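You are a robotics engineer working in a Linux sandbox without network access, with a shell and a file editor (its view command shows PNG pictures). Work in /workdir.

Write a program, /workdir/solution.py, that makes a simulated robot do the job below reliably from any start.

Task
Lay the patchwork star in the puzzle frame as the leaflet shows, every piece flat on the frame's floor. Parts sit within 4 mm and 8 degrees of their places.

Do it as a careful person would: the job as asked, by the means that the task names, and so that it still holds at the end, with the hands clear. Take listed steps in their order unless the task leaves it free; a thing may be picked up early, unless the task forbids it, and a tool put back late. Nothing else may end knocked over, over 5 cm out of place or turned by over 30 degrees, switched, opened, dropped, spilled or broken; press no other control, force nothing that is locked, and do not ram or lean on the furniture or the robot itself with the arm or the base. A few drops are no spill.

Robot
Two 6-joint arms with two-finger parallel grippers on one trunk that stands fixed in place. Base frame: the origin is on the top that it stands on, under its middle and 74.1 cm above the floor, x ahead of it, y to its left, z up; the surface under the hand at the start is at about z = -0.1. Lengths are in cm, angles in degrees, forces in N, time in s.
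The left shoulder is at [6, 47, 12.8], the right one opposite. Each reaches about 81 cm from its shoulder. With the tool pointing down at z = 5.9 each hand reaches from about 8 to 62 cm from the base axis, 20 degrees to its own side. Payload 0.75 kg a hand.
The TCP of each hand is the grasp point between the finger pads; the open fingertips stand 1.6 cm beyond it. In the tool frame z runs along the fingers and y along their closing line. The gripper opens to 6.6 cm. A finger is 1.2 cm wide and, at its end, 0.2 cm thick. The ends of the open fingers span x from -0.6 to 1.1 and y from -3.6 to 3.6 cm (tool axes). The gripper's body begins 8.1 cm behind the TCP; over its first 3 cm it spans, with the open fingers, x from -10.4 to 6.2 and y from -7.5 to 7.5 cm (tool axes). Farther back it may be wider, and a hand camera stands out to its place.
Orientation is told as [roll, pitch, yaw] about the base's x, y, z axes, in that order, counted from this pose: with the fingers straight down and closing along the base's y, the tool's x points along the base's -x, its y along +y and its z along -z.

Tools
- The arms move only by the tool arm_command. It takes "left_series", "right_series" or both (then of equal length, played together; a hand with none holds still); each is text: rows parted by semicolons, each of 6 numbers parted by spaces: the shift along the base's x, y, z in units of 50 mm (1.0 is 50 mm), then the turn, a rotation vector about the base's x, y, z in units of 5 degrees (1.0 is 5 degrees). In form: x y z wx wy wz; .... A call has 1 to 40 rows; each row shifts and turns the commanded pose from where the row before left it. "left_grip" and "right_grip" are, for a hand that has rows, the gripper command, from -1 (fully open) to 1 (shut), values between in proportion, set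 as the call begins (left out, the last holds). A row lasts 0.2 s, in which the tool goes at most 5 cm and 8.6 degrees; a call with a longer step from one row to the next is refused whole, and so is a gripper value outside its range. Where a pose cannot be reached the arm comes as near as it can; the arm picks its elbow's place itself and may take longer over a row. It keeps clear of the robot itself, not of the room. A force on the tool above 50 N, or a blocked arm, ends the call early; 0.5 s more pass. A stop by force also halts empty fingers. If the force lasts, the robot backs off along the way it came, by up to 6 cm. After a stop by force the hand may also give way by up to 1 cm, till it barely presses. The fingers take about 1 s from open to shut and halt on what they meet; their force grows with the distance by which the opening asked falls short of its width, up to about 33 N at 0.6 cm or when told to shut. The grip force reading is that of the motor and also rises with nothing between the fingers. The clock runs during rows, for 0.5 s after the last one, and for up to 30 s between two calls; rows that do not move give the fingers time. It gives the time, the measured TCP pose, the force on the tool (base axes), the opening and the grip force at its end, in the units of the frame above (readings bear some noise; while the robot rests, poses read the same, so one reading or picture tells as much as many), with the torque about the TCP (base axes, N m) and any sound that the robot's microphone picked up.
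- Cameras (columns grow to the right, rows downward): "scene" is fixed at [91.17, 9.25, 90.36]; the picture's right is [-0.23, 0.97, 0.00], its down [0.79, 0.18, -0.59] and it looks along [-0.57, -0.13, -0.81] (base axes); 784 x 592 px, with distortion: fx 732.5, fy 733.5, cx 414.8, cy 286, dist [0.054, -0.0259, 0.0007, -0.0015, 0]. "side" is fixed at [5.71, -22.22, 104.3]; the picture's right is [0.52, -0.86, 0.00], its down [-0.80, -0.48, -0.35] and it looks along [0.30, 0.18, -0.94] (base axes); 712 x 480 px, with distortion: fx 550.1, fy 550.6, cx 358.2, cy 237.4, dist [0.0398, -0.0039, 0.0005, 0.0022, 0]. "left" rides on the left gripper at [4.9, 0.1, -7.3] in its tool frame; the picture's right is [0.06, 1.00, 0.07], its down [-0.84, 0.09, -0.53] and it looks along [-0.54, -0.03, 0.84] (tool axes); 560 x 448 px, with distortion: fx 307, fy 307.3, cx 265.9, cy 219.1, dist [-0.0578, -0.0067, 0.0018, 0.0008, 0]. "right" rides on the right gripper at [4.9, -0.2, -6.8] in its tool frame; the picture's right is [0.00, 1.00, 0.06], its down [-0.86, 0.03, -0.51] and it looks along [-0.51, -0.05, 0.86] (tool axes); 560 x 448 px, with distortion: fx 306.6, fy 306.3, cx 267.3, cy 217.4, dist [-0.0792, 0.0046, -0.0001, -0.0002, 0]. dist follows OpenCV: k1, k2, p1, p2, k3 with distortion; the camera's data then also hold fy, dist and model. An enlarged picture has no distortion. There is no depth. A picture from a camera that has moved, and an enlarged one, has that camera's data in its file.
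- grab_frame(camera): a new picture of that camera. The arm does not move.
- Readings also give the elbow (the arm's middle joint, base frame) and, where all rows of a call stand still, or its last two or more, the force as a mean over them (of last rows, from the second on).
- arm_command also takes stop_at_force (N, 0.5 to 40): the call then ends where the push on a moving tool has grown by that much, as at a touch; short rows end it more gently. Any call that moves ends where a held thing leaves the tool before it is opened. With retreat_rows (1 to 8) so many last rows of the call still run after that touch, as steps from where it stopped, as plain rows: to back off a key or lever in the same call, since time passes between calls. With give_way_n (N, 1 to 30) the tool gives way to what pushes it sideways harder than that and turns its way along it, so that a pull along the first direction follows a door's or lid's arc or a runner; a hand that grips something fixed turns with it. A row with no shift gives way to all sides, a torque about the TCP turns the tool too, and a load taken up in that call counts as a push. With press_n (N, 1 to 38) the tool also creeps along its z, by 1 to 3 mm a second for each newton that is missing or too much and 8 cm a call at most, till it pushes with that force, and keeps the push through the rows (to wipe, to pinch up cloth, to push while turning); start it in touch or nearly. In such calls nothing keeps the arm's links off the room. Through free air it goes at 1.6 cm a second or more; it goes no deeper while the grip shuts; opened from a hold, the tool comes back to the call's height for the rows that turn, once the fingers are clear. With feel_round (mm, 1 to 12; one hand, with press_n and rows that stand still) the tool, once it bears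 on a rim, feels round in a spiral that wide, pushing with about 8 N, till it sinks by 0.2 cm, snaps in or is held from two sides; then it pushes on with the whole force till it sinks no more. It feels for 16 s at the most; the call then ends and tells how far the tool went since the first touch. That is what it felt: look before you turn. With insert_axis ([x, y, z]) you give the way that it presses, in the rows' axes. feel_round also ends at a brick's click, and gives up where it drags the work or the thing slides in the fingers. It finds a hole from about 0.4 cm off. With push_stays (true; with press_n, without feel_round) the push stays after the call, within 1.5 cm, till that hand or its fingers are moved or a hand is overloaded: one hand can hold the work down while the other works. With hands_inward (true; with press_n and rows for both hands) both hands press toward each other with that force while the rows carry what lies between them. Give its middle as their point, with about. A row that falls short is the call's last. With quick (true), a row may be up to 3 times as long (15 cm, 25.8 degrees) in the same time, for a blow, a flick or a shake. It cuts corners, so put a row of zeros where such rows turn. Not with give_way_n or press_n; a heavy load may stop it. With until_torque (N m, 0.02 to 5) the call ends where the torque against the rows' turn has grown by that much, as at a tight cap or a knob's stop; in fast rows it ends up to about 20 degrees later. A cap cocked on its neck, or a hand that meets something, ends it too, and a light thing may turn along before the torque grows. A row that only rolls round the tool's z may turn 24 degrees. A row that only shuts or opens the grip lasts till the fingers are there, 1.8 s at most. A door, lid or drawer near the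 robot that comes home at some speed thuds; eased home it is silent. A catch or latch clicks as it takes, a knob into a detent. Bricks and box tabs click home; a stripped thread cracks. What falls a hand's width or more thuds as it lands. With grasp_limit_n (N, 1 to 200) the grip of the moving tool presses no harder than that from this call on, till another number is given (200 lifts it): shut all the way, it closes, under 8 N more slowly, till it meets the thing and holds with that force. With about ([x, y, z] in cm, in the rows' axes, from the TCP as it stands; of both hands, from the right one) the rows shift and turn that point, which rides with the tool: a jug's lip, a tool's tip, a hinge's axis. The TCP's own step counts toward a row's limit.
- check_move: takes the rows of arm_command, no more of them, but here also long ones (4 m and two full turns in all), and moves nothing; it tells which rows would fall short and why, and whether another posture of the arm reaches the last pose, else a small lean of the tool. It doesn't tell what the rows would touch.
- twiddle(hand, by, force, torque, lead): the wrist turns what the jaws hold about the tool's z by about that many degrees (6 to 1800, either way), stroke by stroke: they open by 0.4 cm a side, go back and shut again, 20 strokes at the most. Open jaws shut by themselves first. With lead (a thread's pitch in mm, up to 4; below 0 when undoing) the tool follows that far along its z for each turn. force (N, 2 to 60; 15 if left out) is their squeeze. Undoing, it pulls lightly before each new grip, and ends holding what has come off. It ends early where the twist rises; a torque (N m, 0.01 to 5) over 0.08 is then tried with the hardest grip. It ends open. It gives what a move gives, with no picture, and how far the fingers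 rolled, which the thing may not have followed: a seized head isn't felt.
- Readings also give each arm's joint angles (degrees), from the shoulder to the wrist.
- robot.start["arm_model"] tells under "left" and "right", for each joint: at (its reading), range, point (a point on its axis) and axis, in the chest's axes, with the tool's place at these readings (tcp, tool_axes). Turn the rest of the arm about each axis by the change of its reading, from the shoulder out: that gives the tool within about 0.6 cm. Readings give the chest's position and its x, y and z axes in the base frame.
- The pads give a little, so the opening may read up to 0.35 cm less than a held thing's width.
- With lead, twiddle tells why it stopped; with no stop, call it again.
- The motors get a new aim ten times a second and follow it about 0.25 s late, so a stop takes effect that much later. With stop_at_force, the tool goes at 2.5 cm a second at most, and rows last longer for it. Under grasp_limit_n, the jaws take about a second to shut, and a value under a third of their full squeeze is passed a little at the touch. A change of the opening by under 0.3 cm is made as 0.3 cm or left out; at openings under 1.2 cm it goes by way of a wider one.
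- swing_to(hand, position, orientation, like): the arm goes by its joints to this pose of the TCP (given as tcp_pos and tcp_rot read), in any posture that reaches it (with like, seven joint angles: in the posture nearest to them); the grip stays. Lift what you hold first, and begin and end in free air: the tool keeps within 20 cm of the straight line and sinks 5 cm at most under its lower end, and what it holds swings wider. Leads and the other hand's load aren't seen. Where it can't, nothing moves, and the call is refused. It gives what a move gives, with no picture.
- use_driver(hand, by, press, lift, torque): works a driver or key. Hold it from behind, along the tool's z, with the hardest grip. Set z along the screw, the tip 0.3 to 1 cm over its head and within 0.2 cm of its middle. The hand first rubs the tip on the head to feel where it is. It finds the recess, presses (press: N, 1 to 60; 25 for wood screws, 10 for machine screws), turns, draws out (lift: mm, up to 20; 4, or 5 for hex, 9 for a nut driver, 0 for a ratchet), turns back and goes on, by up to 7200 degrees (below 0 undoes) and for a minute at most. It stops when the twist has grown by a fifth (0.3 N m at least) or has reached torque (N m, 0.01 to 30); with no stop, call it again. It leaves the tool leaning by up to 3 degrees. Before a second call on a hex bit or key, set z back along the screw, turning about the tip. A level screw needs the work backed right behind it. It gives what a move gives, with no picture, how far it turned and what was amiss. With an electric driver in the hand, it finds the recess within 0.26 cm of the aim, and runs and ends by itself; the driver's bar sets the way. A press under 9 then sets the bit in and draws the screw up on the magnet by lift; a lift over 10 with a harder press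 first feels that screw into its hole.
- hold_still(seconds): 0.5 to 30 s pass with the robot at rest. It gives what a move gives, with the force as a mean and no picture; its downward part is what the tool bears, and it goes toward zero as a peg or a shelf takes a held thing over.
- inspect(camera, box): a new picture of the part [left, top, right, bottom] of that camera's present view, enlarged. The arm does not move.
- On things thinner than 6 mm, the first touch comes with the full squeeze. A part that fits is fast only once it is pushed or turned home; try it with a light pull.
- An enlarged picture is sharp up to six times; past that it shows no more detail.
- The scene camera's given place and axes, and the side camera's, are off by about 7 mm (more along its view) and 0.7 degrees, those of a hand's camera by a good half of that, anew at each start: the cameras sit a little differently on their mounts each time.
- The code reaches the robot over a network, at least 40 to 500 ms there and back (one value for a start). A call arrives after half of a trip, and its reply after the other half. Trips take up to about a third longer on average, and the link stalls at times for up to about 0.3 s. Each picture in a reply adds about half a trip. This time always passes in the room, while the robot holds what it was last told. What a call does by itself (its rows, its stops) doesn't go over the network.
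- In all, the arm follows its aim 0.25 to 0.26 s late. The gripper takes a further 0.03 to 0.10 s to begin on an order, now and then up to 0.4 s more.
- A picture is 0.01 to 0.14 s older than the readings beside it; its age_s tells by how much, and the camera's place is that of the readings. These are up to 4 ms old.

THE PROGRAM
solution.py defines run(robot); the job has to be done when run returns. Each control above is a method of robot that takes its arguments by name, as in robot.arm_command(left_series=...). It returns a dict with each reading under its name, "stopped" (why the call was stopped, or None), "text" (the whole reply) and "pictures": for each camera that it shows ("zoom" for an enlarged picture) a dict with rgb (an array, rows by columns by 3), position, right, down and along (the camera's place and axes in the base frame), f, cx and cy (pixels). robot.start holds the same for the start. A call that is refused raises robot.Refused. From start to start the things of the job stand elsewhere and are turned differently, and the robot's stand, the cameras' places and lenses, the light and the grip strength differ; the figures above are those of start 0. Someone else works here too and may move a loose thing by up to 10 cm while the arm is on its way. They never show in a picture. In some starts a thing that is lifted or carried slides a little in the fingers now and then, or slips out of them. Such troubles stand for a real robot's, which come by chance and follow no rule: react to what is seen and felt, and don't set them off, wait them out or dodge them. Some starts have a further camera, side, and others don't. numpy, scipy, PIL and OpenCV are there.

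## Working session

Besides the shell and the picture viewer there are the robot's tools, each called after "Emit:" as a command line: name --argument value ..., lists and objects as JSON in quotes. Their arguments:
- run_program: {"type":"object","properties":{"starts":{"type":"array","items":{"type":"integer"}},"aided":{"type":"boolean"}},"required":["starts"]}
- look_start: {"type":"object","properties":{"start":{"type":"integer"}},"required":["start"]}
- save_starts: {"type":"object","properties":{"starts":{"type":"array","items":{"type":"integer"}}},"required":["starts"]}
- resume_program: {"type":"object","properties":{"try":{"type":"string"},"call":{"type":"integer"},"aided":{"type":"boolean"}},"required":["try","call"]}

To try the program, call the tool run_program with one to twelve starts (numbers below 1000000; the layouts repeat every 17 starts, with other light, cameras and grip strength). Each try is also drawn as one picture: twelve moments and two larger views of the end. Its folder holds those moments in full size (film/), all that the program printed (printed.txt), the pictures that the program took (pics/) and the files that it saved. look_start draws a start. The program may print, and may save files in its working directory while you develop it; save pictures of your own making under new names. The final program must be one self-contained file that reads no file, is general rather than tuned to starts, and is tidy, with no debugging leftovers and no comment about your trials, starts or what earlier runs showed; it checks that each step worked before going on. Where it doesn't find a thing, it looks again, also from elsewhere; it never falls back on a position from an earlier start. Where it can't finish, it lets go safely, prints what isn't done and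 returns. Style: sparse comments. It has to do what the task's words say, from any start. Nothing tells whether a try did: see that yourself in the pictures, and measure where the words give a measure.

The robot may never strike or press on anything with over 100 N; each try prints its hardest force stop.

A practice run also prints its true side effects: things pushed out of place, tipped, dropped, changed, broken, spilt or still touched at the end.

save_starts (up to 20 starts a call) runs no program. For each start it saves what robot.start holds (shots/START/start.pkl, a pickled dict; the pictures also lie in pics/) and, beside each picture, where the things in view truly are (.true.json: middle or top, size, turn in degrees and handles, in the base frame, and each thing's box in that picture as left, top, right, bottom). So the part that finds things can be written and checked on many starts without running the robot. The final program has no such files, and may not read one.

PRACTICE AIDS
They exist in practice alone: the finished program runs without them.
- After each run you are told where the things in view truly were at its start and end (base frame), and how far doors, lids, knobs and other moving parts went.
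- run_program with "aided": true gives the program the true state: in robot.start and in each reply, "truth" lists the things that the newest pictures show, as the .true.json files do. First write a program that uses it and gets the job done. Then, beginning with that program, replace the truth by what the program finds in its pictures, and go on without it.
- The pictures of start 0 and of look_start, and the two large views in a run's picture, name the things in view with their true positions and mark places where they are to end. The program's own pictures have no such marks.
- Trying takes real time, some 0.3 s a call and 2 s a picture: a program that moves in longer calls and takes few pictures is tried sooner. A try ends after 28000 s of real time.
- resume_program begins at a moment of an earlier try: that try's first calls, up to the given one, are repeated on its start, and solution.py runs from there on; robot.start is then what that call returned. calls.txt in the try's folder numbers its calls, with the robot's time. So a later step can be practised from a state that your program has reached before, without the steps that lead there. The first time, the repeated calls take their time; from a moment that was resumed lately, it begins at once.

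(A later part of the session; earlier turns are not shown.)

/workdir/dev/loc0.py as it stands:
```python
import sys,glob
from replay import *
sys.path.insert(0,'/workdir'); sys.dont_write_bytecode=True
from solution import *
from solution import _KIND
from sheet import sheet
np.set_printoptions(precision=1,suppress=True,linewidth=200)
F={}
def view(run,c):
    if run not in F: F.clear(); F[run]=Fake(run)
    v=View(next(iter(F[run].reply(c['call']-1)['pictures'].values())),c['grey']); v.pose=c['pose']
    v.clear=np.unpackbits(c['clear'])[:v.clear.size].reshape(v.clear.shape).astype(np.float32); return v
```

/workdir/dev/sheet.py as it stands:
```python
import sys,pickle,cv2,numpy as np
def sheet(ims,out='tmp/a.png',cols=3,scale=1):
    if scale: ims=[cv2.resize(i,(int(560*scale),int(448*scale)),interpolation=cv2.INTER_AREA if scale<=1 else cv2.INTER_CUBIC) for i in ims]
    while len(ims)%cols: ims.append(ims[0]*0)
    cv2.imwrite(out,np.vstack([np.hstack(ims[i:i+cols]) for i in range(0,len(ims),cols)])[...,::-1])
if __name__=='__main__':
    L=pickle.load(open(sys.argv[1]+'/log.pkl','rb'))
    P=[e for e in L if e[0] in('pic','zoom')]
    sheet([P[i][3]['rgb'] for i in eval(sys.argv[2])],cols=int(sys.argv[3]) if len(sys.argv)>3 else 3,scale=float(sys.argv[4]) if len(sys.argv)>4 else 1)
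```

```bash
cd /workdir && cat src/g_job.py
```

```text
class Job:
    CARRY = 4.2

    def __init__(self, robot):
        self.arms = [Arm(robot, "left"), Arm(robot, "right")]
        self.scene = Scene(self.arms)
        self.planner = Planner(self.scene)
        self.slots = []
        self.out = sorted(self.arms, key=lambda arm: -abs(arm.read[1, 3]))
        self.held = self.plan = None
        self.layings = Counter()
        self.setbacks = (Trouble, robot.Refused)

    def travel(self, arm, goal):
        """Takes the hand to a pose above the work, with the other arm out of the way."""
        self.park(but=arm)
        self.out = [arm]
        self.cross(arm, goal)

    def cross(self, arm, goal):
        level = self.scene.table_z + (1 + 0.55 * (self.held is not None)) * self.scene.cell + 3
        if arm.pose[2, 3] < level - 0.5:
            arm.glide(shifted(arm.pose, UP * (level - arm.pose[2, 3])), 1.2)
        above = shifted(goal, UP * max(level - goal[2, 3], 0))
        arm.trace(self.planner.path(arm, above))
        if goal[2, 3] < level - 0.3:
            arm.glide(goal, 1.0)

    def park(self, but=None):
        for arm in [arm for arm in self.out if arm is not but]:
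            self.cross(arm, pose(arm.chain.shoulder + (24, 0, 12), TOOL_DOWN))
            self.out.remove(arm)

    def aim_camera(self, arm, target, distance, yaw=None, slant=0.0):
        yaw = yaw_of(arm.pose[:3, :3] @ TOOL_DOWN) if yaw is None else yaw
        self.travel(arm, self.planner.viewpoint(arm, np.asarray(target, float), distance, yaw, slant))

    def look_at(self, arm, *where):
        self.aim_camera(arm, *where)
        return self.sight_held(arm) if self.held else arm.look()

    def sweep(self, arm, yaw, distance):
        """Takes the camera over the arm's half of the table, stop by stop."""
        side = np.sign(arm.chain.shoulder[1])
        for x, y in ((22, 52), (42, 52), (42, 33), (22, 33), (22, 14), (42, 14), (34, -3)):
            self.aim_camera(arm, (x, side * y, 0), distance, side * yaw)
            yield arm.picture(), arm.read

    def find_frame(self, arm):
        """Looks for the frame where it was, then all round that place."""
        last = self.scene.frame.pose[:3, 3] if self.scene.frame else np.array([34.0, 0, 2])
        for index, (x, y) in enumerate(((0, 0), (0, -9), (9, 0), (0, 9), (-9, 0), (0, -20), (0, 20))):
            heading = np.arctan2(*(last - arm.chain.shoulder)[1::-1]) + 0.8 * (-1) ** index
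            if self.scene.spot_frame(arm, self.look_at(arm, last + (x, y, 0), 30, heading if index else None)):
                return
        raise Trouble("the frame is not to be seen")

    def calibrate(self, arm, views):
        for distance, turn_by in views:
            middle = self.scene.frame.pose[:3, 3]
            heading = np.arctan2(*(middle - arm.chain.shoulder)[1::-1])
            if not self.scene.spot_frame(arm, self.look_at(arm, middle, distance, heading + turn_by * DEG, 20 * DEG)):
                self.find_frame(arm)

    def read_leaflet(self, arm):
        middle = self.scene.frame.pose[:3, 3]
        for (x, y), distance in product(((24, -8), (24, 6), (24, -22), (32, -8), (14, -8)), (28, 20)):
            self.slots = read_leaflet(self.look_at(arm, middle + (x, y, 6), distance, 0.0, 55 * DEG))
            if self.slots:
                return
        raise Trouble("the leaflet could not be read")

    def prepare(self):
        pictures = []
        for arm in self.arms:
            taken, readings = zip(*self.sweep(arm, -90 * DEG, 36))
            arm.camera = HandCamera(taken, readings, arm.opening)
            pictures += [(arm, picture) for picture in taken]
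            self.find_frame(arm)
            self.calibrate(arm, ((27, -70), (38, 0), (27, 80)))
        self.scene.take_stock([arm.view_of(picture) for arm, picture in pictures])
        self.read_leaflet(self.arms[-1])
        for arm in self.arms[::-1]:
            self.calibrate(arm, ((17, 30), (17, -120)))

    def survey(self, arm, target, *how):
        """Looks at a place and brings the scene up to date. Returns the pieces seen."""
        view = self.look_at(arm, target, *how)
        if self.scene.in_frame(pose(target)) and not self.scene.sight_frame(arm, view):
            raise Trouble("the frame is not where it was")
        return self.scene.update(view)

    def search(self, kind):
        """Looks for a missing piece where it was last, then over the whole table."""
        scene = self.scene
        place = scene.lost_at.get(kind, scene.frame.pose[:3, 3])
        arms = sorted(self.arms, key=lambda arm: norm(arm.chain.shoulder - place) - 20 * (arm in self.out))
        for distance, yaw in ((27, None), (27, 90 * DEG), (27, -90 * DEG), (19, 0), (19, 180 * DEG)):
            self.survey(arms[0], place, distance, yaw)
            if not scene.missing(kind):
                return
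        for yaw, arm in product((0, 70 * DEG), arms):
            for picture, _ in self.sweep(arm, yaw, 28):
                scene.update(arm.view_of(picture))
                if not scene.missing(kind):
                    return
        raise Trouble(f"a {kind} piece is not to be found")

    def approach(self):
        """Plans a move and looks closely at its piece, until plan and picture agree. None if no move is left."""
        scene, seen, looker = self.scene, [], None
        for attempt in range(8):
            slots = self.due_slots()
            if not slots:
                return None
            if scene.missing(slots[0].kind):
                self.search(slots[0].kind)
                continue
            laid = [scene.occupant(slot) for slot in self.slots if slot not in slots]
            plan = self.planner.next_move([p for p in scene.pieces if p.kind == slots[0].kind and p not in laid], slots)
            if plan.arm is looker and plan.piece in seen:
                return plan
            looker, plan.piece.seen_from = plan.arm, np.inf
            yaw = yaw_of((plan.piece.pose @ plan.grip)[:3, :3] @ TOOL_DOWN) + max(attempt - 2, 0)
            seen = self.survey(looker, plan.piece.pose[:3, 3], 19, yaw, 15 * DEG)
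        raise Trouble("no piece shows clearly enough to be taken")

    def take(self, plan):
        arm, piece, scene = plan.arm, plan.piece, self.scene
        self.travel(arm, piece.pose @ shifted(plan.grip, 3.3 * UP))
        arm.grip(GRIP_OPENING)
        for _ in range(3):
            before = piece.pose
            self.sight_piece(arm, piece, spread_of(0.3, 0.3, 0.5 + tilt_of(before) / DEG / 3, 2))
            arm.settle(piece.pose @ shifted(plan.grip, 2.2 * UP), within(0.15, 0.4, 1.5, 1.5))
            if norm(piece.pose[:3, 3] - before[:3, 3]) < 0.3:
                break
        arm.settle(piece.pose @ plan.grip, within(0.13, 0.13, 1.2, 1.5), 8)
        if arm.amiss(piece.pose @ plan.grip, within(0.35, 0.4, 5, 10)).any():
            raise Trouble("the fingers did not get round the knob")
        arm.grip(0)
        if abs(arm.opening - 2 * KNOB_RADIUS * scene.cell) > 0.5:
            raise Trouble("the fingers missed the knob")
        self.sight_piece(arm, piece, spread_of(0.2, 0.05, 1, 3))
        scene.pieces.remove(piece)
        self.held = Body(piece.kind, inverse(arm.pose) @ piece.pose)

    def sight_piece(self, arm, piece, spread):
        edges = refit(arm.look(), piece.kind, piece.pose, self.scene.around(piece), self.scene.cell, spread, 2 * spread[0, 0])
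        if edges.support() < 0.6 or edges.sides_found() < 2:
            raise Trouble("the piece is not where it was")
        piece.pose = edges.body.pose

    def sight_held(self, arm):
        """Measures how the piece sits in the fingers. Returns the view of everything else."""
        view, cell, held = arm.look(), self.scene.cell, self.held
        edges = refit(view, held.kind, arm.pose @ held.pose, [], cell, spread_of(0.05, 0.03, 0.5, 1), 0.2)
        for tilt, yaw in product(np.radians([0, -20, 20]), np.radians([0, -25, 25])):
            if edges.support() < 0.8:
                guess = arm.pose @ pose(PAD, about("y", tilt)) @ pose(-PAD) @ held.pose @ flat(0, 0, 0, yaw)
                slid = refit(view, held.kind, guess, [], cell, spread_of(0.2, 0.3, 6, 8), 0.9)
                between_pads = abs(apply(inverse(arm.pose) @ slid.body.pose, UP * GRIP_HEIGHT * cell)[1]) < 0.15
                if between_pads and slid.support() > edges.support() + 0.1:
                    edges = slid
        if edges.support() < 0.5 or arm.opening < 0.5:
            raise Trouble("the piece is not in the fingers as it was")
        held.pose = inverse(arm.pose) @ edges.body.pose
        view.cover(edges.body, cell)
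        return view

    def sight_work(self, arm):
        if not self.scene.sight_frame(arm, self.sight_held(arm)):
            raise Trouble("the frame is not where it was")

    def goal(self, height, home=False):
        """The tool's pose that has the held piece at this height over where it goes down, or over its home."""
        place, slot = self.plan.place, self.plan.slot
        if slot:
            aim = self.scene.home(slot) if home else self.scene.entry(slot)
            yaw = yaw_of(place) - yaw_of(aim)
            place = aim @ flat(0, 0, 0, yaw - wrap(yaw, self.held.period))
        return shifted(place, height * UP) @ inverse(self.held.pose)

    def lay(self):
        """Lowers the piece clear of its neighbours, then slides it home just above the frame's floor."""
        arm, slot = self.plan.arm, self.plan.slot
        if arm.amiss(self.goal(0, home=True), within(0.9, 0.4, 5, 14)).any():
            self.travel(arm, self.goal(self.CARRY))
            self.sight_work(arm)
            arm.settle(self.goal(self.CARRY - 0.6), within(0.2, 0.4, 1.5, 1))
            arm.glide(self.goal(THICKNESS * self.scene.cell + 0.8))
            self.sight_work(arm)
            self.lower(arm, tight=not slot.offset.any())
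        if slot.offset.any():
            arm.settle(self.goal(0.17, home=True), within(0.07, 0.13, 1.5, 0.7), 8)
        arm.settle(self.goal(0.1, home=True), within(0.25, 0.16, 3, 3), 3)
        self.layings[slot] += 1
        self.release(arm)

    def lower(self, arm, tight):
        """Takes the piece down past its neighbours' edges; lifts and aims it anew if it comes to rest on one."""
        rim, exact = THICKNESS * self.scene.cell, 0.05 if tight else 0.1
        for _ in range(6):
            arm.settle(self.goal(rim + (0.2 if tight else 0.3)), within(exact, 0.13, 0.9, 0.6), 20)
            arm.inch(self.goal(rim - 0.25), within(exact, 0.15, 1.2, 0.5))
            arm.settle(self.goal(0.25), within(0.15, 0.18, 1.5, 0.8), 4)
            if tight:
                self.sight_work(arm)
            piece = arm.pose @ self.held.pose
            heights = apply(piece, raised(self.held.outline) * self.scene.cell)[:, 2] - self.scene.resting_height(piece)
            if heights.mean() < 0.6 * rim and heights.max() < rim - 0.15:
                return
            arm.settle(self.goal(rim + 0.5), within(0.2, 0.2, 1.5, 1), 5)
            self.sight_work(arm)
        raise Trouble("the piece does not go down into its place")

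    def set_down(self):
        arm = self.plan.arm
        self.travel(arm, self.goal(self.CARRY))
        if self.scene.in_frame(self.plan.place):
            self.sight_work(arm)
        else:
            with suppress(Trouble):
                self.sight_held(arm)
        arm.glide(self.goal(1.5))
        arm.glide(self.goal(0.5))
        arm.settle(self.goal(0.05), within(0.3, 0.12, 2, 3), 3)
        self.release(arm)

    def let_go(self, arm):
        arm.grip(max(GRIP_OPENING, min(arm.opening + 1, Arm.OPEN)))
        above = shifted(arm.pose, 3.3 * UP)
        arm.glide(above)
        arm.settle(above, within(1, 1, 5, 5), 3)
        arm.grip(Arm.OPEN)

    def release(self, arm):
        """Lets go, backs off and looks at how the piece lies."""
        piece, self.held = Body(self.held.kind, arm.pose @ self.held.pose), None
        self.scene.pieces.append(piece)
        self.scene.cov += self.scene.frame_doubt(0.1, 0.5)
        self.let_go(arm)
        self.survey(arm, piece.pose[:3, 3], 18, None, 15 * DEG)

    def due_slots(self):
        """The open slots of the leaflet's present step, with those whose piece crowds the empty middle."""
        scene, slots = self.scene, []
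        for slot in self.slots:
            piece = scene.occupant(slot)
            if not piece or (self.layings[slot] < 3 and not scene.occupant(self.slots[-1])
                             and scene.clearance(piece) < 0.09):
                slots.append(slot)
        return [slot for slot in slots if slot.kind == slots[0].kind]

    def inspect(self):
        """Looks the star over closely. True if every piece was seen in its place."""
        scene, arm = self.scene, self.out[-1]
        unseen = [scene.occupant(slot) for slot in self.slots]
        for piece in unseen:
            piece.seen_from = np.inf
        for index in range(10):
            target = 0.7 * unseen[0].pose[:3, 3] + 0.3 * scene.frame.pose[:3, 3]
            seen = self.survey(arm, target, 19, index * 100 * DEG, 10 * DEG)
            unseen = [piece for piece in unseen if piece not in seen]
            if self.due_slots() or not unseen:
                return not self.due_slots()
        raise Trouble("not every piece could be checked")

    def recover(self, in_a_row):
        """Takes stock after a setback: what is in the fingers, and where the frame is."""
        arm = self.out[-1]
        if self.held:
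            arm.grip(0)
        if self.held and arm.opening < 0.5:
            self.scene.lost_at[self.held.kind] = np.r_[arm.pose[:2, 3], self.scene.resting_height(arm.pose)]
            self.held = None
        if self.held and in_a_row > 2:
            self.plan = self.plan._replace(place=self.plan.piece.pose, slot=None)
            return
        if not self.held:
            self.let_go(arm)
        self.find_frame(arm)
        if self.held:
            self.plan = self.planner.onward(self.plan, self.held, self.due_slots())

    def build(self):
        in_a_row = 0
        for _ in range(70):
            try:
                if in_a_row:
                    self.recover(in_a_row)
                if not self.held:
                    self.plan = self.approach()
                    if self.plan:
                        self.take(self.plan)
                    elif self.inspect():
                        return
                if self.held:
                    (self.lay if self.plan.slot else self.set_down)()
                in_a_row = 0
            except self.setbacks:
                in_a_row += 1
                if in_a_row > 5:
                    raise
        raise Trouble("the pieces do not stay in their places")

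    def withdraw(self):
        """Puts back what is still in the fingers and takes the hands away."""
        if self.held:
            self.plan = self.plan._replace(place=self.plan.piece.pose, slot=None)
            with suppress(*self.setbacks):
                self.set_down()
        for _ in range(2):
            with suppress(*self.setbacks):
                for arm in self.out:
                    if arm.opening < Arm.OPEN - 1:
                        self.let_go(arm)
                self.park()


def run(robot):
    job = Job(robot)
    try:
        job.prepare()
        job.build()
        print("The star is laid.")
    except job.setbacks as trouble:
        unlaid = Counter(slot.kind for slot in job.slots if not job.scene.occupant(slot)) if job.slots else COUNTS
        print(f"Not finished: {trouble}. Pieces not in place: {dict(unlaid)}.")
    finally:
        job.withdraw()
```

```bash
cd /workdir && cat dev/locnew.py && cat dev/heldtry.py && cat dev/faults.py && cat dev/build.sh
```

```text
from loc0 import *
def ray_depths(eye, rays, kind, places, cell):
    """For each place and each prism of a body, how far along each ray it lies; infinite if the ray passes by."""
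    depths = []
    for polygon, low, high in Body(kind, None).prisms():
        normals, offsets = sides(polygon)
        normals = np.vstack([raised(normals), UP, -UP]) @ np.swapaxes(places[..., :3, :3], -1, -2)
        room = np.r_[offsets, high, -low] * cell - (normals * (eye - places[..., None, :3, 3])).sum(-1)
        rate = (normals / room[..., None]).astype(np.float32) @ rays.T.astype(np.float32)
        enter, leave = np.where(room[..., None] < 0, rate, np.inf).min(-2), np.where(room[..., None] < 0, 0, rate).max(-2)
        depths.append(np.where(enter > leave, 1 / np.maximum(enter, 1e-9), np.inf))
    return np.array(depths)

def stray_colours(view,kind,tint,others,cell):
    colour=view.colours(); free=copy(view); free.clear=view.clear.copy()
    for other in others:
        if other.kind==kind: free.cover(other,cell)
    face=likeness(colour,kind)
    if kind=='white':
        face*=ramp(colour[...,0]-np.percentile(colour[face*free.clear>0.5,0],70),0.03,0.18)
    else:
        ratio=(colour[...,1:]@[1,1j])/(tint@[1,1j]); face*=ramp(np.abs(np.angle(ratio))/DEG,26,14)*ramp(np.abs(ratio),0.5,0.75)
    return np.dstack([(face-0.4)*free.clear,(likeness(colour,'knob')*(1-face)-0.5)*view.clear]).astype(np.float32)

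def locate(views,kind,tint,near,others,cell,floor):
    rng=np.random.default_rng(0); radius=norm(OUTLINES[kind]).max()*cell
    maps=[stray_colours(v,kind,tint,others,cell) for v in views]
    spots=np.vstack([raised(Grid(near[:2]-11,near[:2]+11,0.5).points.reshape(-1,2),floor+z) for z in (1.5,3.5)])
    votes=sum(np.sqrt(sample(cv2.GaussianBlur(np.maximum(m[...,0],0),(0,0),0.25*radius*v.focal[0]/norm(v.pose[:3,3]-near)),v.project(spots)).clip(0))*v.shows(spots) for v,m in zip(views,maps))
    centre=spots[votes.argmax()]; bundles=[]
    for v,m in zip(views,maps):
        eye=v.pose[:3,3]; disc=Grid((-1,-1),(1,1),0.065).points; disc=disc[norm(disc)<1]
        points=centre+raised(disc*(radius+1.3))@v.pose[:3,:3].T; rays=unit(points-eye)
        known=np.min([ray_depths(eye,rays,o.kind,o.pose,cell).min(0) for o in others],0)
        bundles.append((eye,rays,sample(m,v.project(points)),np.minimum(known,(floor-eye[2])/rays[:,2])+0.5))
    def score(places):
        total=0
        for eye,rays,weights,known in bundles:
            plate,knob=ray_depths(eye,rays,kind,places,cell)
            total=total+(plate<np.minimum(knob,known))@weights[:,0]+(knob<np.minimum(plate,known))@weights[:,1]
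        return total
    places=pose(centre+rng.normal(0,0.15*radius,(1200,3)),Rotation.random(1200,random_state=0).as_matrix())
    scores=np.concatenate([score(part) for part in np.split(places,12)])
    for keep,size in zip(np.geomspace(60,4,50).astype(int),np.geomspace(0.3,0.025,50)):
        places=places[np.argsort(-scores)[:keep],None]
        steps=rng.normal(0,size,(keep*12,6))*(rng.random((keep*12,6))<0.5); steps[::12]=0
        places=places@pose(steps[:,:3]*0.6*radius,Rotation.from_rotvec(steps[:,3:]).as_matrix()).reshape(keep,12,4,4)
        places[:,1]=places[:,0]@pose(-UP*THICKNESS*cell,turn(unit(np.array([1.,1,0]))*np.pi))
        scores=score(places); places,scores=places[np.arange(keep),scores.argmax(1)],scores.max(1)
    return places[scores.argmax()],scores.max()/sum(np.maximum(b[2][:,0],0).sum() for b in bundles),scores.max()/len(views)/len(disc)
def draw(v,kind,P,cell,text=''):
    c=v.project(P[None,:3,3])[0]; r=int(1.25*(norm(OUTLINES[kind]).max()*cell+.5)*v.focal[0]/norm(v.pose[:3,3]-P[:3,3])); k=100/r
    im=cv2.warpAffine(v.rgb.clip(0,255).astype(np.uint8),np.array([[k,0,100-k*c[0]],[0,k,100-k*c[1]]]),(200,200))
    for poly,lo,hi in Body(kind,P).prisms():
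        for z,col in ((lo,(255,0,255)),(hi,(0,255,255))):
            cv2.polylines(im,[(((v.project(apply(P,raised(poly,z)*cell))-c)*k+100)*16).astype(np.int32)],True,col,1,cv2.LINE_AA,4)
    cv2.putText(im,text,(2,195),0,.45,(255,255,0),1,cv2.LINE_AA); return im
if __name__=='__main__':
    import time
    ims=[]
    for f in sorted(glob.glob('/workdir/tmp/take_018*.pkl')):
        C,Q=pickle.load(open(f,'rb'))
        for i,q in enumerate(Q):
            if len(q['views'])<2 or i and q['kind']==Q[i-1]['kind'] and len(Q[i-1]['views'])==5: continue
            kind=q['kind']; t=[c for c in C if c['kind']==kind and c['chain'][0]][0]['chain'][0]; v=view(q['run'],t); cell=t['cell']
            tint=np.median(v.colours(sample(v.rgb,v.project(apply(t['guess'],raised(rim_points(OUTLINES[kind]*.6,0,8))*cell)))),0)[1:]
            V=[view(q['run'],c) for c in q['views'][:4]]; O=[Body(*o) for o in q['views'][0]['others']]
            if sum(o.kind==kind for o in O)==COUNTS[kind]: O.remove([o for o in O if o.kind==kind][-1])
            t0=time.time(); P,s,s2=locate(V,kind,tint,q['place'],O,cell,O[0].pose[2,3]-FRAME_HEIGHT*cell)
            print(q['run'],q['call'],kind,len(V),P[:3,3],'tilt %.0f score %.2f %.3f time %.1f'%(tilt_of(P)/DEG,s,s2,time.time()-t0))
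            ims+=[draw(v,kind,P,cell,'%s %.0f'%(q['run'][-2:],tilt_of(P)/DEG)) for v in (V*2)[:4]]
    sheet(ims,'../tmp/a.png',cols=8,scale=0)
from heldev import *
def slides(held,k):
    into=held[:3,:3].T
    return np.c_[np.r_[into*[0.05,0.02,0.03]*[k,1,k],np.zeros((3,3))],np.r_[np.cross(UP*1.1,np.c_[into[:,:2],UP].T).T,np.c_[into[:,:2],UP]]*np.radians([0.3,0.6*k,1.5*k])]
def variants(v,c,held):
    g=c['tool']@held; k=c['kind']; cell=c['cell']
    return [refit(v,k,g,[],cell,s,d) for s,d in ((spread_of(0.05,0.03,0.5,1),0.2),(slides(held,1),0.25),(slides(held,2.5),0.5),(slides(held,5),0.9),(spread_of(0.1,0.06,2,3),0.5),(spread_of(0.2,0.2,5,8),0.9))]
RULES={'tight':([0],[0]),'s1':([1],[0]),'s2':([2],[0]),'s123':([1,2,3],[0,0.05,0.12]),'s13':([1,3],[0,0.1]),'plain3':([0,4,5],[0,0.05,0.12]),'plain2':([0,4],[0,0.05])}
E={k:[] for k in RULES}; T=[]; H=[]
for c in C:
    if c['first']: held=c['held']; continue
    if c['true'] is None: continue
    V=variants(view(c),c,held); T.append(c)
    for k,(ids,pen) in RULES.items():
        e=V[ids[np.argmax([V[i].merit-p for i,p in zip(ids,pen)])]]; h=inverse(c['tool'])@e.body.pose
        E[k].append(np.r_[err(c,h),e.support(),e.merit])
        if k=='plain3': H.append(h)
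np.set_printoptions(precision=2)
for k in E:
    e=E[k]=np.array(E[k]); print(k,'rms',np.sqrt((e[:,:4]**2).mean(0)),'p99',np.percentile(np.abs(e[:,:4]),99,0),'sup',np.percentile(e[:,4],[0,1,5]),'merit',np.percentile(e[:,5],[0,1,5,50]))
np.set_printoptions(precision=1)
e=E['plain3']; bad=np.argsort(-norm(e[:,:4]/[1,1.5,1.5,2]))[:12]
sheet([crop(T[i],H[i],str(e[i,:5])) for i in bad],'../tmp/a.png',cols=4,scale=0.75)

def _rng():
    if 'rng' not in _G: _G['rng']=np.random.default_rng(int(abs(sum(_G['rec'].start['left_tcp_pos'])+_G['rec'].start['pictures']['left']['f'])*1000)); _G['drops']=0; _G['shift']=int(_G['rng'].integers(1,30)); _G['n']=0
    return _G['rng']
def _shift(s):
    r=_rng(); _G['n']+=1
    if _G['n']!=_G['shift']: return
    sc=s.scene; a=r.uniform(0,6.28); d=r.uniform(2,9); T=sc.frame.pose@flat(d*np.cos(a),d*np.sin(a),0,r.uniform(-20,20)*DEG)@inverse(sc.frame.pose)
    for b in [p for p in sc.pieces if sc.in_frame(p.pose)]+[sc.frame]: b.pose=T@b.pose
    _log('FAULT shift %.1f'%d,yaw_of(T)/DEG,'held' if s.held else '')
def _drop(s):
    r=_rng(); arm=s.plan.arm
    if _G['drops']>=4 or r.random()>0.25 or s.scene.in_frame(s.plan.piece.pose): return _shift(s)
    _G['drops']+=1; path=arm.chain.arc(arm.pose,s.goal(s.CARRY)); p=path[int(r.uniform(0.2,0.9)*(len(path)-1))]
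    s.travel(arm,shifted(p,UP*(s.scene.table_z+1.55*s.scene.cell+3-p[2,3]))); arm.grip(1.9); arm.grip(0)
    b=Body(s.held.kind,arm.pose@s.held.pose); _G['rec'].grab_frame(camera=arm.side); _log('FAULT drop',b.kind,'inframe' if s.scene.in_frame(b.pose) else '',_pp(b.pose),_vs(b))
    raise Trouble('dropped')
_hook(Job,'lay',before=_drop)
_hook(Job,'approach',before=_shift)
#!/bin/bash
# build.sh [final] | build.sh dev "extra python"
cd /workdir
cat src/*.py > solution.py
if [ "$1" != final ]; then
python - "$2" <<'PY'
import sys
t=open('/workdir/dev/trace_tail.py').read().replace("exec(open('/workdir/dev/hooks.py').read())",open('/workdir/dev/hooks.py').read())
open('/workdir/solution.py','a').write(t+sys.argv[1]+'\n')
PY
fi
python -c "import solution" && wc -l solution.py; rm -rf __pycache__
```

```bash
cd /workdir && cat dev/trace_tail.py dev/hooks.py dev/ed.py dev/summ.py dev/drops.py; cat dev/loc0.py | head -80; ls dev tmp | head -120
```

```text
# ---- development tail ----
import pickle as _pk, time as _tm, traceback as _tb, os as _os
np.set_printoptions(precision=2, suppress=True, linewidth=200)
_KIND={'puzzle frame':'frame','large square':'yellow','small square':'green','large triangle':'white','red triangle':'red','blue triangle':'blue'}
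class _Rec:
    def __init__(s, robot):
        s.r=robot; s.start=robot.start; s.Refused=robot.Refused; s.calls=[]; s.t=0; s.truth=robot.start.get('truth')
    def __getattr__(s, name):
        def f(**kw):
            try: r=getattr(s.r,name)(**kw)
            except s.Refused as e:
                s.calls.append((name,kw,str(e))); raise
            q=dict(r); q['pictures']={c:{k:v for k,v in p.items() if k!='rgb'} for c,p in r.get('pictures',{}).items()}
            s.calls.append((name,kw,q)); s.t=r.get('t',s.t)
            if name=='grab_frame': s.truth=r.get('truth')
            else: s.last=r
            return r
        return f
_G={}
def _log(*a):
    r=_G['rec']; print('[%d %.0fs]'%(len(r.calls),r.t),*a,file=_G['out'],flush=True)
def _hook(cls,name,before=None,after=None):
    f=getattr(cls,name)
    def g(s,*a,**k):
        m=before(s,*a,**k) if before else None
        r=f(s,*a,**k)
        if after: after(s,m,r,*a,**k)
        return r
    setattr(cls,name,g)
def _pp(p): return '(%.2f %.2f %.2f y%.0f t%.1f)'%(*p[:3,3],yaw_of(p)/DEG,tilt_of(p)/DEG)
def _tbody(t):
    k=_KIND[t['name']]; z0,z1=t['foot_top_z']; P=flat(*t['centre'][:2],z1 if k=='frame' else z0+(z1-z0)*THICKNESS/(THICKNESS+KNOB_HEIGHT),t['yaw']*DEG)
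    if 'tri' in t['name']: P=P@pose([-t['size'][0]/6,-t['size'][0]/6,0])
    b=Body(k,P); b.tilt=t['tilt']; return b
def _vs(b):
    T=[_tbody(t) for t in _G['rec'].truth or [] if _KIND.get(t['name'])==b.kind]
    if not T: return ''
    t=min(T,key=lambda t:norm(t.pose[:3,3]-b.pose[:3,3]))
    return 'vs truth %s %.1f tilt %s'%(b.pose[:3,3]-t.pose[:3,3],wrap(yaw_of(b.pose)-yaw_of(t.pose),b.period)/DEG,t.tilt)
exec(open('/workdir/dev/hooks.py').read())
_run=run
def run(robot, out='trace.txt', save=True):
    rec=_G['rec']=_Rec(robot); _G['out']=open(out,'w'); t0=_tm.time(); c0=_tm.process_time()
    try: _run(rec)
    except Exception as e:
        _log(_tb.format_exc()); print('CRASH',repr(e))
    finally:
        _log('real %.0f cpu %.0f pics %d'%(_tm.time()-t0,_tm.process_time()-c0,sum(c[0]=='grab_frame' for c in rec.calls)))
        if save: _pk.dump((robot.start,rec.calls),open('rec.pkl','wb'))
def _d(s): return np.r_[s[:3]*10,s[3:]/DEG].round(1)
_hook(Job,'__init__',after=lambda s,*a:_G.update(job=s))
_hook(Trouble,'__init__',before=lambda s,*a:_log('TROUBLE',*a))
_fit=fit
def fit(view,*a,**k):
    r=_fit(view,*a,**k); _G['fit']=(view,r[0]); return r
def _ed():
    e=_G['fit'][1]; g=np.concatenate([x.good for x in e.values()]); f=next(iter(e.values()))
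    return 'sup %.2f n%d sides %d all %.2f n%d'%(f.support(),f.count,f.sides_found(),g.mean() if len(g) else 0,len(g))
_hook(Scene,'sight_frame',before=lambda s,arm,*a:inverse(s.frame.pose)@arm.pose if s.frame else None,
      after=lambda s,m,r,arm,view,guess=None:_log('  frame',arm.side[0],'guess' if guess is not None else '',r,_ed(),*((_d(step_between(m,inverse(s.frame.pose)@arm.pose)) if m is not None else '','cell %.3f'%s.cell,_pp(s.frame.pose)) if r else ())))
def _prep(s,*a):
    for arm in s.arms: _log(arm.side,'seat',arm.camera.seat[:3,3]-arm.camera.told_seat[:3,3],arm.camera.grey,arm.errors[:6]/DEG)
    r=_G['rec']; r.truth=r.start.get('truth')
    _log('cell',s.scene.cell,r.truth and r.truth[0]['size'][0]/2/FRAME_OUTER,_vs(s.scene.frame),'first',s.slots[8].kind,'pieces',len(s.scene.pieces))
    for p in s.scene.pieces: _log('   ',p.kind,_pp(p.pose),_vs(p))
_hook(Job,'prepare',after=_prep)
def _take(s,p):
    g=p.grip[:3,:3]@TOOL_DOWN
    _log('TAKE',p.piece.kind,p.arm.side,_pp(p.piece.pose),'->',_pp(p.place),'slot',s.slots.index(p.slot) if p.slot else None,'cost %.2f yaw %.0f lean %.0f'%(p.cost,yaw_of(g)/DEG,np.arcsin(g[2,0])/DEG),_vs(p.piece))
def _knob(s): return 'knob %s axis %s'%(((apply(s.held.pose,UP*GRIP_HEIGHT*s.scene.cell)-PAD)*10).round(1),(s.held.pose[:2,2]/DEG).round(1))
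_hook(Job,'take',before=_take,after=lambda s,m,r,p:_log('  held',p.arm.opening,_knob(s)))
_hook(Job,'sight_piece',before=lambda s,arm,p,*a:p.pose,after=lambda s,m,r,arm,p,*a:_log('  piece',_ed(),_d(step_between(m,p.pose))))
_hook(Job,'sight_held',before=lambda s,*a:s.held.pose,after=lambda s,m,r,*a:_log('  inhand',_ed(),_d(step_between(m,s.held.pose)),_knob(s)))
_hook(Arm,'settle',before=lambda s,*a:len(_G['rec'].calls),after=lambda s,m,r,goal,*a:_log('    settle',r,len(_G['rec'].calls)-m,_d(step_between(s.pose,goal)),_G['rec'].last[s.side+'_wrist_force']))
def _rel(s,m,r,*a):
    sc=s.scene; P=[p for p in sc.pieces if p.kind==m[0]]
    if not P: return _log('LAID lost')
    p=min(P,key=lambda p:norm(p.pose[:3,3]-m[1][:3,3])); sl=min([x for x in s.slots if x.kind==p.kind],key=lambda x:sc.offset(p,x)[0])
    _log('LAID',p.kind,'moved',_d(step_between(m[1],p.pose)),'off',sc.offset(p,sl)*[10,10,1/DEG,1/DEG],'from aim %.1f'%(sc.offset(p,sl,sl.outward)[0]*10),'clear %.1f'%(sc.clearance(p)*10),'open',sum(not sc.occupant(x) for x in s.slots),'known',len(sc.pieces),_vs(p),'frame',_vs(sc.frame))
_hook(Job,'release',before=lambda s,arm,*a:(s.held.kind,arm.pose@s.held.pose),after=_rel)

_hook(Job,'recover',before=lambda s,n:_log('RECOVER',n,s.held and s.held.kind))
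_hook(Job,'search',before=lambda s,k:_log('SEARCH',k,s.scene.lost_at.get(k)))
def _hole(s): return 10*min([gap_between(Body(s.held.kind,s.scene.entry(s.plan.slot)).footprint(s.scene.cell),p.footprint(s.scene.cell)) for p in s.scene.pieces])
_hook(Job,'lower',before=lambda s,arm,tight:_log('  HOLE %.1f'%_hole(s)) if tight else _log('  gap %.1f'%_hole(s)))
_hook(Arm,'settle',before=lambda s,g,t,n=0:_log('BLOCKED') if n==5 else None)
_hook(Scene,'update',before=lambda s,*a:list(s.pieces),after=lambda s,m,r,*a:[_log('  GONE' if p in m else '  NEW',p.kind,_pp(p.pose)) for p in set(m)^set(s.pieces) if _G['job'].slots])
def _insp(s,m,r):
    _log('INSPECT',r,[None if not s.scene.occupant(x) else round(float(10*s.scene.offset(s.scene.occupant(x),x)[0]),1) for x in s.slots])
_hook(Job,'inspect',after=_insp)
def _end(s,*a):
    rec=_G['rec']
    if not rec.start.get('truth'): return
    T=[_tbody(t) for t in rec.grab_frame(camera='scene')['truth'] if t['name'] in _KIND]
    sc=Scene(s.arms); sc.frame=[t for t in T if t.kind=='frame'][0]; sc.cell=[t for t in rec.truth if t['name']=='puzzle frame'][0]['size'][0]/2/FRAME_OUTER
    O=np.array([min([sc.offset(t,x)*[10,10,0,1/DEG]+[0,0,t.tilt,0] for x in s.slots if x.kind==t.kind],key=lambda o:o[0]) for t in T if t.kind!='frame'])
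    _log('TRUTH',len(O),O[:,0].round(1),'max',O.max(0)); print('truth max',O.max(0))
_hook(Job,'withdraw',after=_end)
def edit(p,*pairs):
    p='/workdir/'+p; s=open(p).read()
    for pr in pairs:
        if len(pr)==3:
            a=s.index(pr[0]); b=s.index(pr[1],a) if pr[1] else len(s); s=s[:a]+pr[2]+s[b:]
        else:
            assert s.count(pr[0])==1,(s.count(pr[0]),pr[0]); s=s.replace(*pr)
    open(p,'w').write(s)
import sys,glob,re,pickle,numpy as np
for d in sorted(glob.glob(f'/workdir/runs/{sys.argv[1]}*')):
    L=open(d+'/trace.txt').read().splitlines(); T=[l for l in L if ' TAKE ' in l]
    s,c=pickle.load(open(d+'/rec.pkl','rb')); F=[(max(np.linalg.norm(x[2][a+'_wrist_force']) for a in('left','right')),i+1) for i,x in enumerate(c) if isinstance(x[2],dict) and 'left_wrist_force' in x[2]]
    sup=lambda k:min([(float(re.search(r'all ([\d.]+)',l)[1]),l[1:l.index(' ')]) for l in L if f']   {k} ' in l] or [0])
    print('==',d.split('/')[-1],'takes',len(T),'relays',sum('slot None' in l for l in T),'maxcost',max([float(re.search(r'cost ([\d.]+)',l)[1]) for l in T] or [0]),'F %.0f@%d'%max(F),'minsup',sup('piece'),sup('inhand'),sup('frame'),*[l[l.index('first'):] for l in L if 's] cell' in l],L[-1])
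    for l in L:
        if re.search(r'\] +(TROUBLE|SEARCH|GONE|NEW|Traceback|FAULT)',l): print('  ',l[:125])
        if 'INSPECT' in l: print('  ',l[:l.index('[',5)],'max',max([float(x) for x in re.findall(r'\d\.\d',l[l.index('[',5):])]),*[x[x.index('HOLE'):] for x in L if 'HOLE' in x])
import sys,glob,re
from replay import *
from sheet import sheet
ims=[]
for d in sorted(glob.glob(f'/workdir/runs/{sys.argv[1]}*')):
    run=d.split('/')[-1]; f=Fake(run)
    for l in open(d+'/trace.txt'):
        if 'FAULT drop' in l:
            c=int(l[1:l.index(' ')]); im=next(iter(f.reply(c-1)['pictures'].values()))['rgb'][:300,60:480].copy()
            cv2.putText(im,run[4:]+' %d '%c+l.split()[4]+' '+l.split()[-1],(5,290),0,.6,(255,255,0),2); ims.append(im)
sheet(ims,'../tmp/a.png',cols=4,scale=1)
import sys,glob
from replay import *
sys.path.insert(0,'/workdir'); sys.dont_write_bytecode=True
from solution import *
from solution import _KIND
from sheet import sheet
np.set_printoptions(precision=1,suppress=True,linewidth=200)
F={}
def view(run,c):
    if run not in F: F.clear(); F[run]=Fake(run)
    v=View(next(iter(F[run].reply(c['call']-1)['pictures'].values())),c['grey']); v.pose=c['pose']
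    v.clear=np.unpackbits(c['clear'])[:v.clear.size].reshape(v.clear.shape).astype(np.float32); return v
dev:
__pycache__
an1.py
an2.py
an3.py
an4.py
an5.py
an6.py
an7.py
base.py
bias.py
build.sh
colors.py
colstat.py
drops.py
ed.py
faults.py
fing.py
heldcases.py
heldev.py
heldtry.py
hooks.py
kin.py
load.py
loc0.py
loc1.py
locnew.py
meas.py
montage.py
plansim.py
prep.py
replay.py
sheet.py
show.py
summ.py
surp.py
takecases.py
trace_tail.py
wind.py

tmp:
a.png
col016.pkl
e1.py
e2.py
h1.err
h2.err
held_016_start0.pkl
held_016_start12.pkl
held_016_start13.pkl
held_016_start14.pkl
held_016_start15.pkl
held_016_start4.pkl
held_017_start1.pkl
held_017_start10.pkl
held_017_start11.pkl
held_017_start16.pkl
held_017_start17.pkl
held_017_start2.pkl
held_017_start3.pkl
held_017_start5.pkl
held_017_start6.pkl
held_017_start7.pkl
held_017_start8.pkl
held_017_start9.pkl
held_018_start18.pkl
held_018_start19.pkl
held_018_start20.pkl
held_018_start21.pkl
held_018_start22.pkl
held_018_start23.pkl
held_018_start24.pkl
held_018_start25.pkl
m1.txt
m2.txt
m_scene0.png
m_scene1.png
m_side0.png
m_side1.png
meas_017_start17.pkl
meas_017_start6.pkl
meas_017_start8.pkl
meas_017_start9.pkl
p1.txt
p2.txt
poses.pkl
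take_016_start0.pkl
take_016_start12.pkl
take_016_start13.pkl
take_016_start14.pkl
take_016_start15.pkl
take_016_start4.pkl
take_017_start1.pkl
take_017_start10.pkl
take_017_start11.pkl
take_017_start16.pkl
take_017_start17.pkl
take_017_start2.pkl
take_017_start3.pkl
take_017_start5.pkl
take_017_start6.pkl
take_017_start7.pkl
take_017_start8.pkl
take_017_start9.pkl
take_018_start18.pkl
take_018_start19.pkl
take_018_start20.pkl
take_018_start21.pkl
take_018_start22.pkl
take_018_start23.pkl
take_018_start24.pkl
take_018_start25.pkl
trace.txt
wind016.pkl
```

View /workdir/start0/pics/000_scene.png

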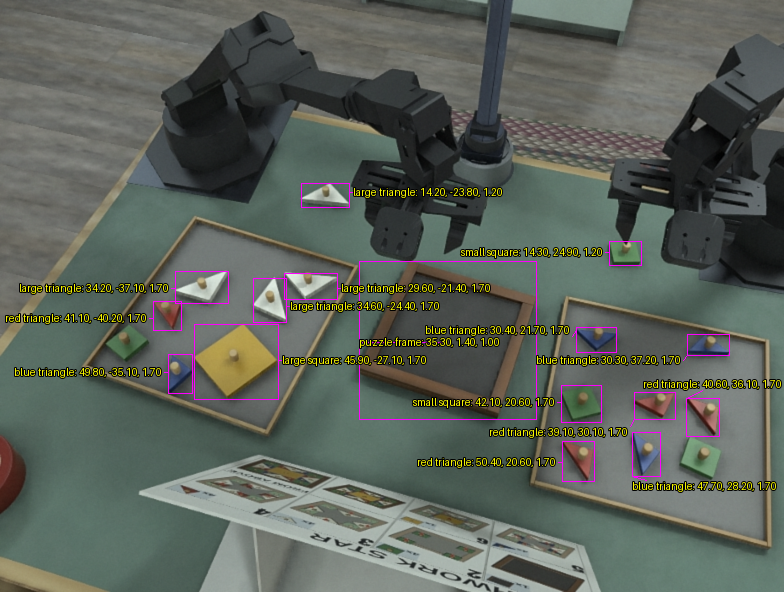

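```bash
cd /workdir/dev && rm -f ../tmp/a.png && python drops.py 018 && cat replay.py
```

```text
"""replay(run, stop) re-runs a recorded try offline up to call `stop`; returns the program's globals."""
import glob,pickle,cv2,numpy as np
class End(BaseException): pass
class Fake:
    class Refused(Exception): pass
    def __init__(s,run,stop=None):
        s.dir=f'/workdir/runs/{run}'; s.start,s.calls=pickle.load(open(s.dir+'/rec.pkl','rb')); s.i=0; s.stop=stop or len(s.calls)
        files=sorted([f for f in glob.glob(s.dir+'/pics/*.png') if '/000_' not in f],key=lambda f:int(f.split('/')[-1].split('_')[0]))
        idx=[i for i,c in enumerate(s.calls) if isinstance(c[2],dict) and c[2]['pictures']]
        s.files=dict(zip(idx,files)); s.complete=len(idx)==len(files)
    def reply(s,i):
        r=dict(s.calls[i][2]); r['pictures']={c:dict(p,rgb=cv2.imdecode(p['png'],1) if 'png' in p else cv2.imread(s.files[i])[...,::-1].copy()) for c,p in r['pictures'].items()}; return r
    def __getattr__(s,name):
        def f(**kw):
            if s.i>=s.stop: raise End()
            c=s.calls[s.i]; s.i+=1
            if c[0]!=name: print('diverged at',s.i); raise End()
            if isinstance(c[2],str): raise s.Refused(c[2])
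            return s.reply(s.i-1)
        return f
def program(run=None):
    f=f'/workdir/runs/{run}/solution.py' if run else '/workdir/solution.py'
    g={}; exec(compile(open(f).read(),f,'exec'),g); return g
def replay(run,stop=None,g=None):
    g=g or program(run); g['fake']=Fake(run,stop)
    try: g['run'](g['fake'],'/workdir/tmp/trace.txt',False)
    except End: pass
    return g
```

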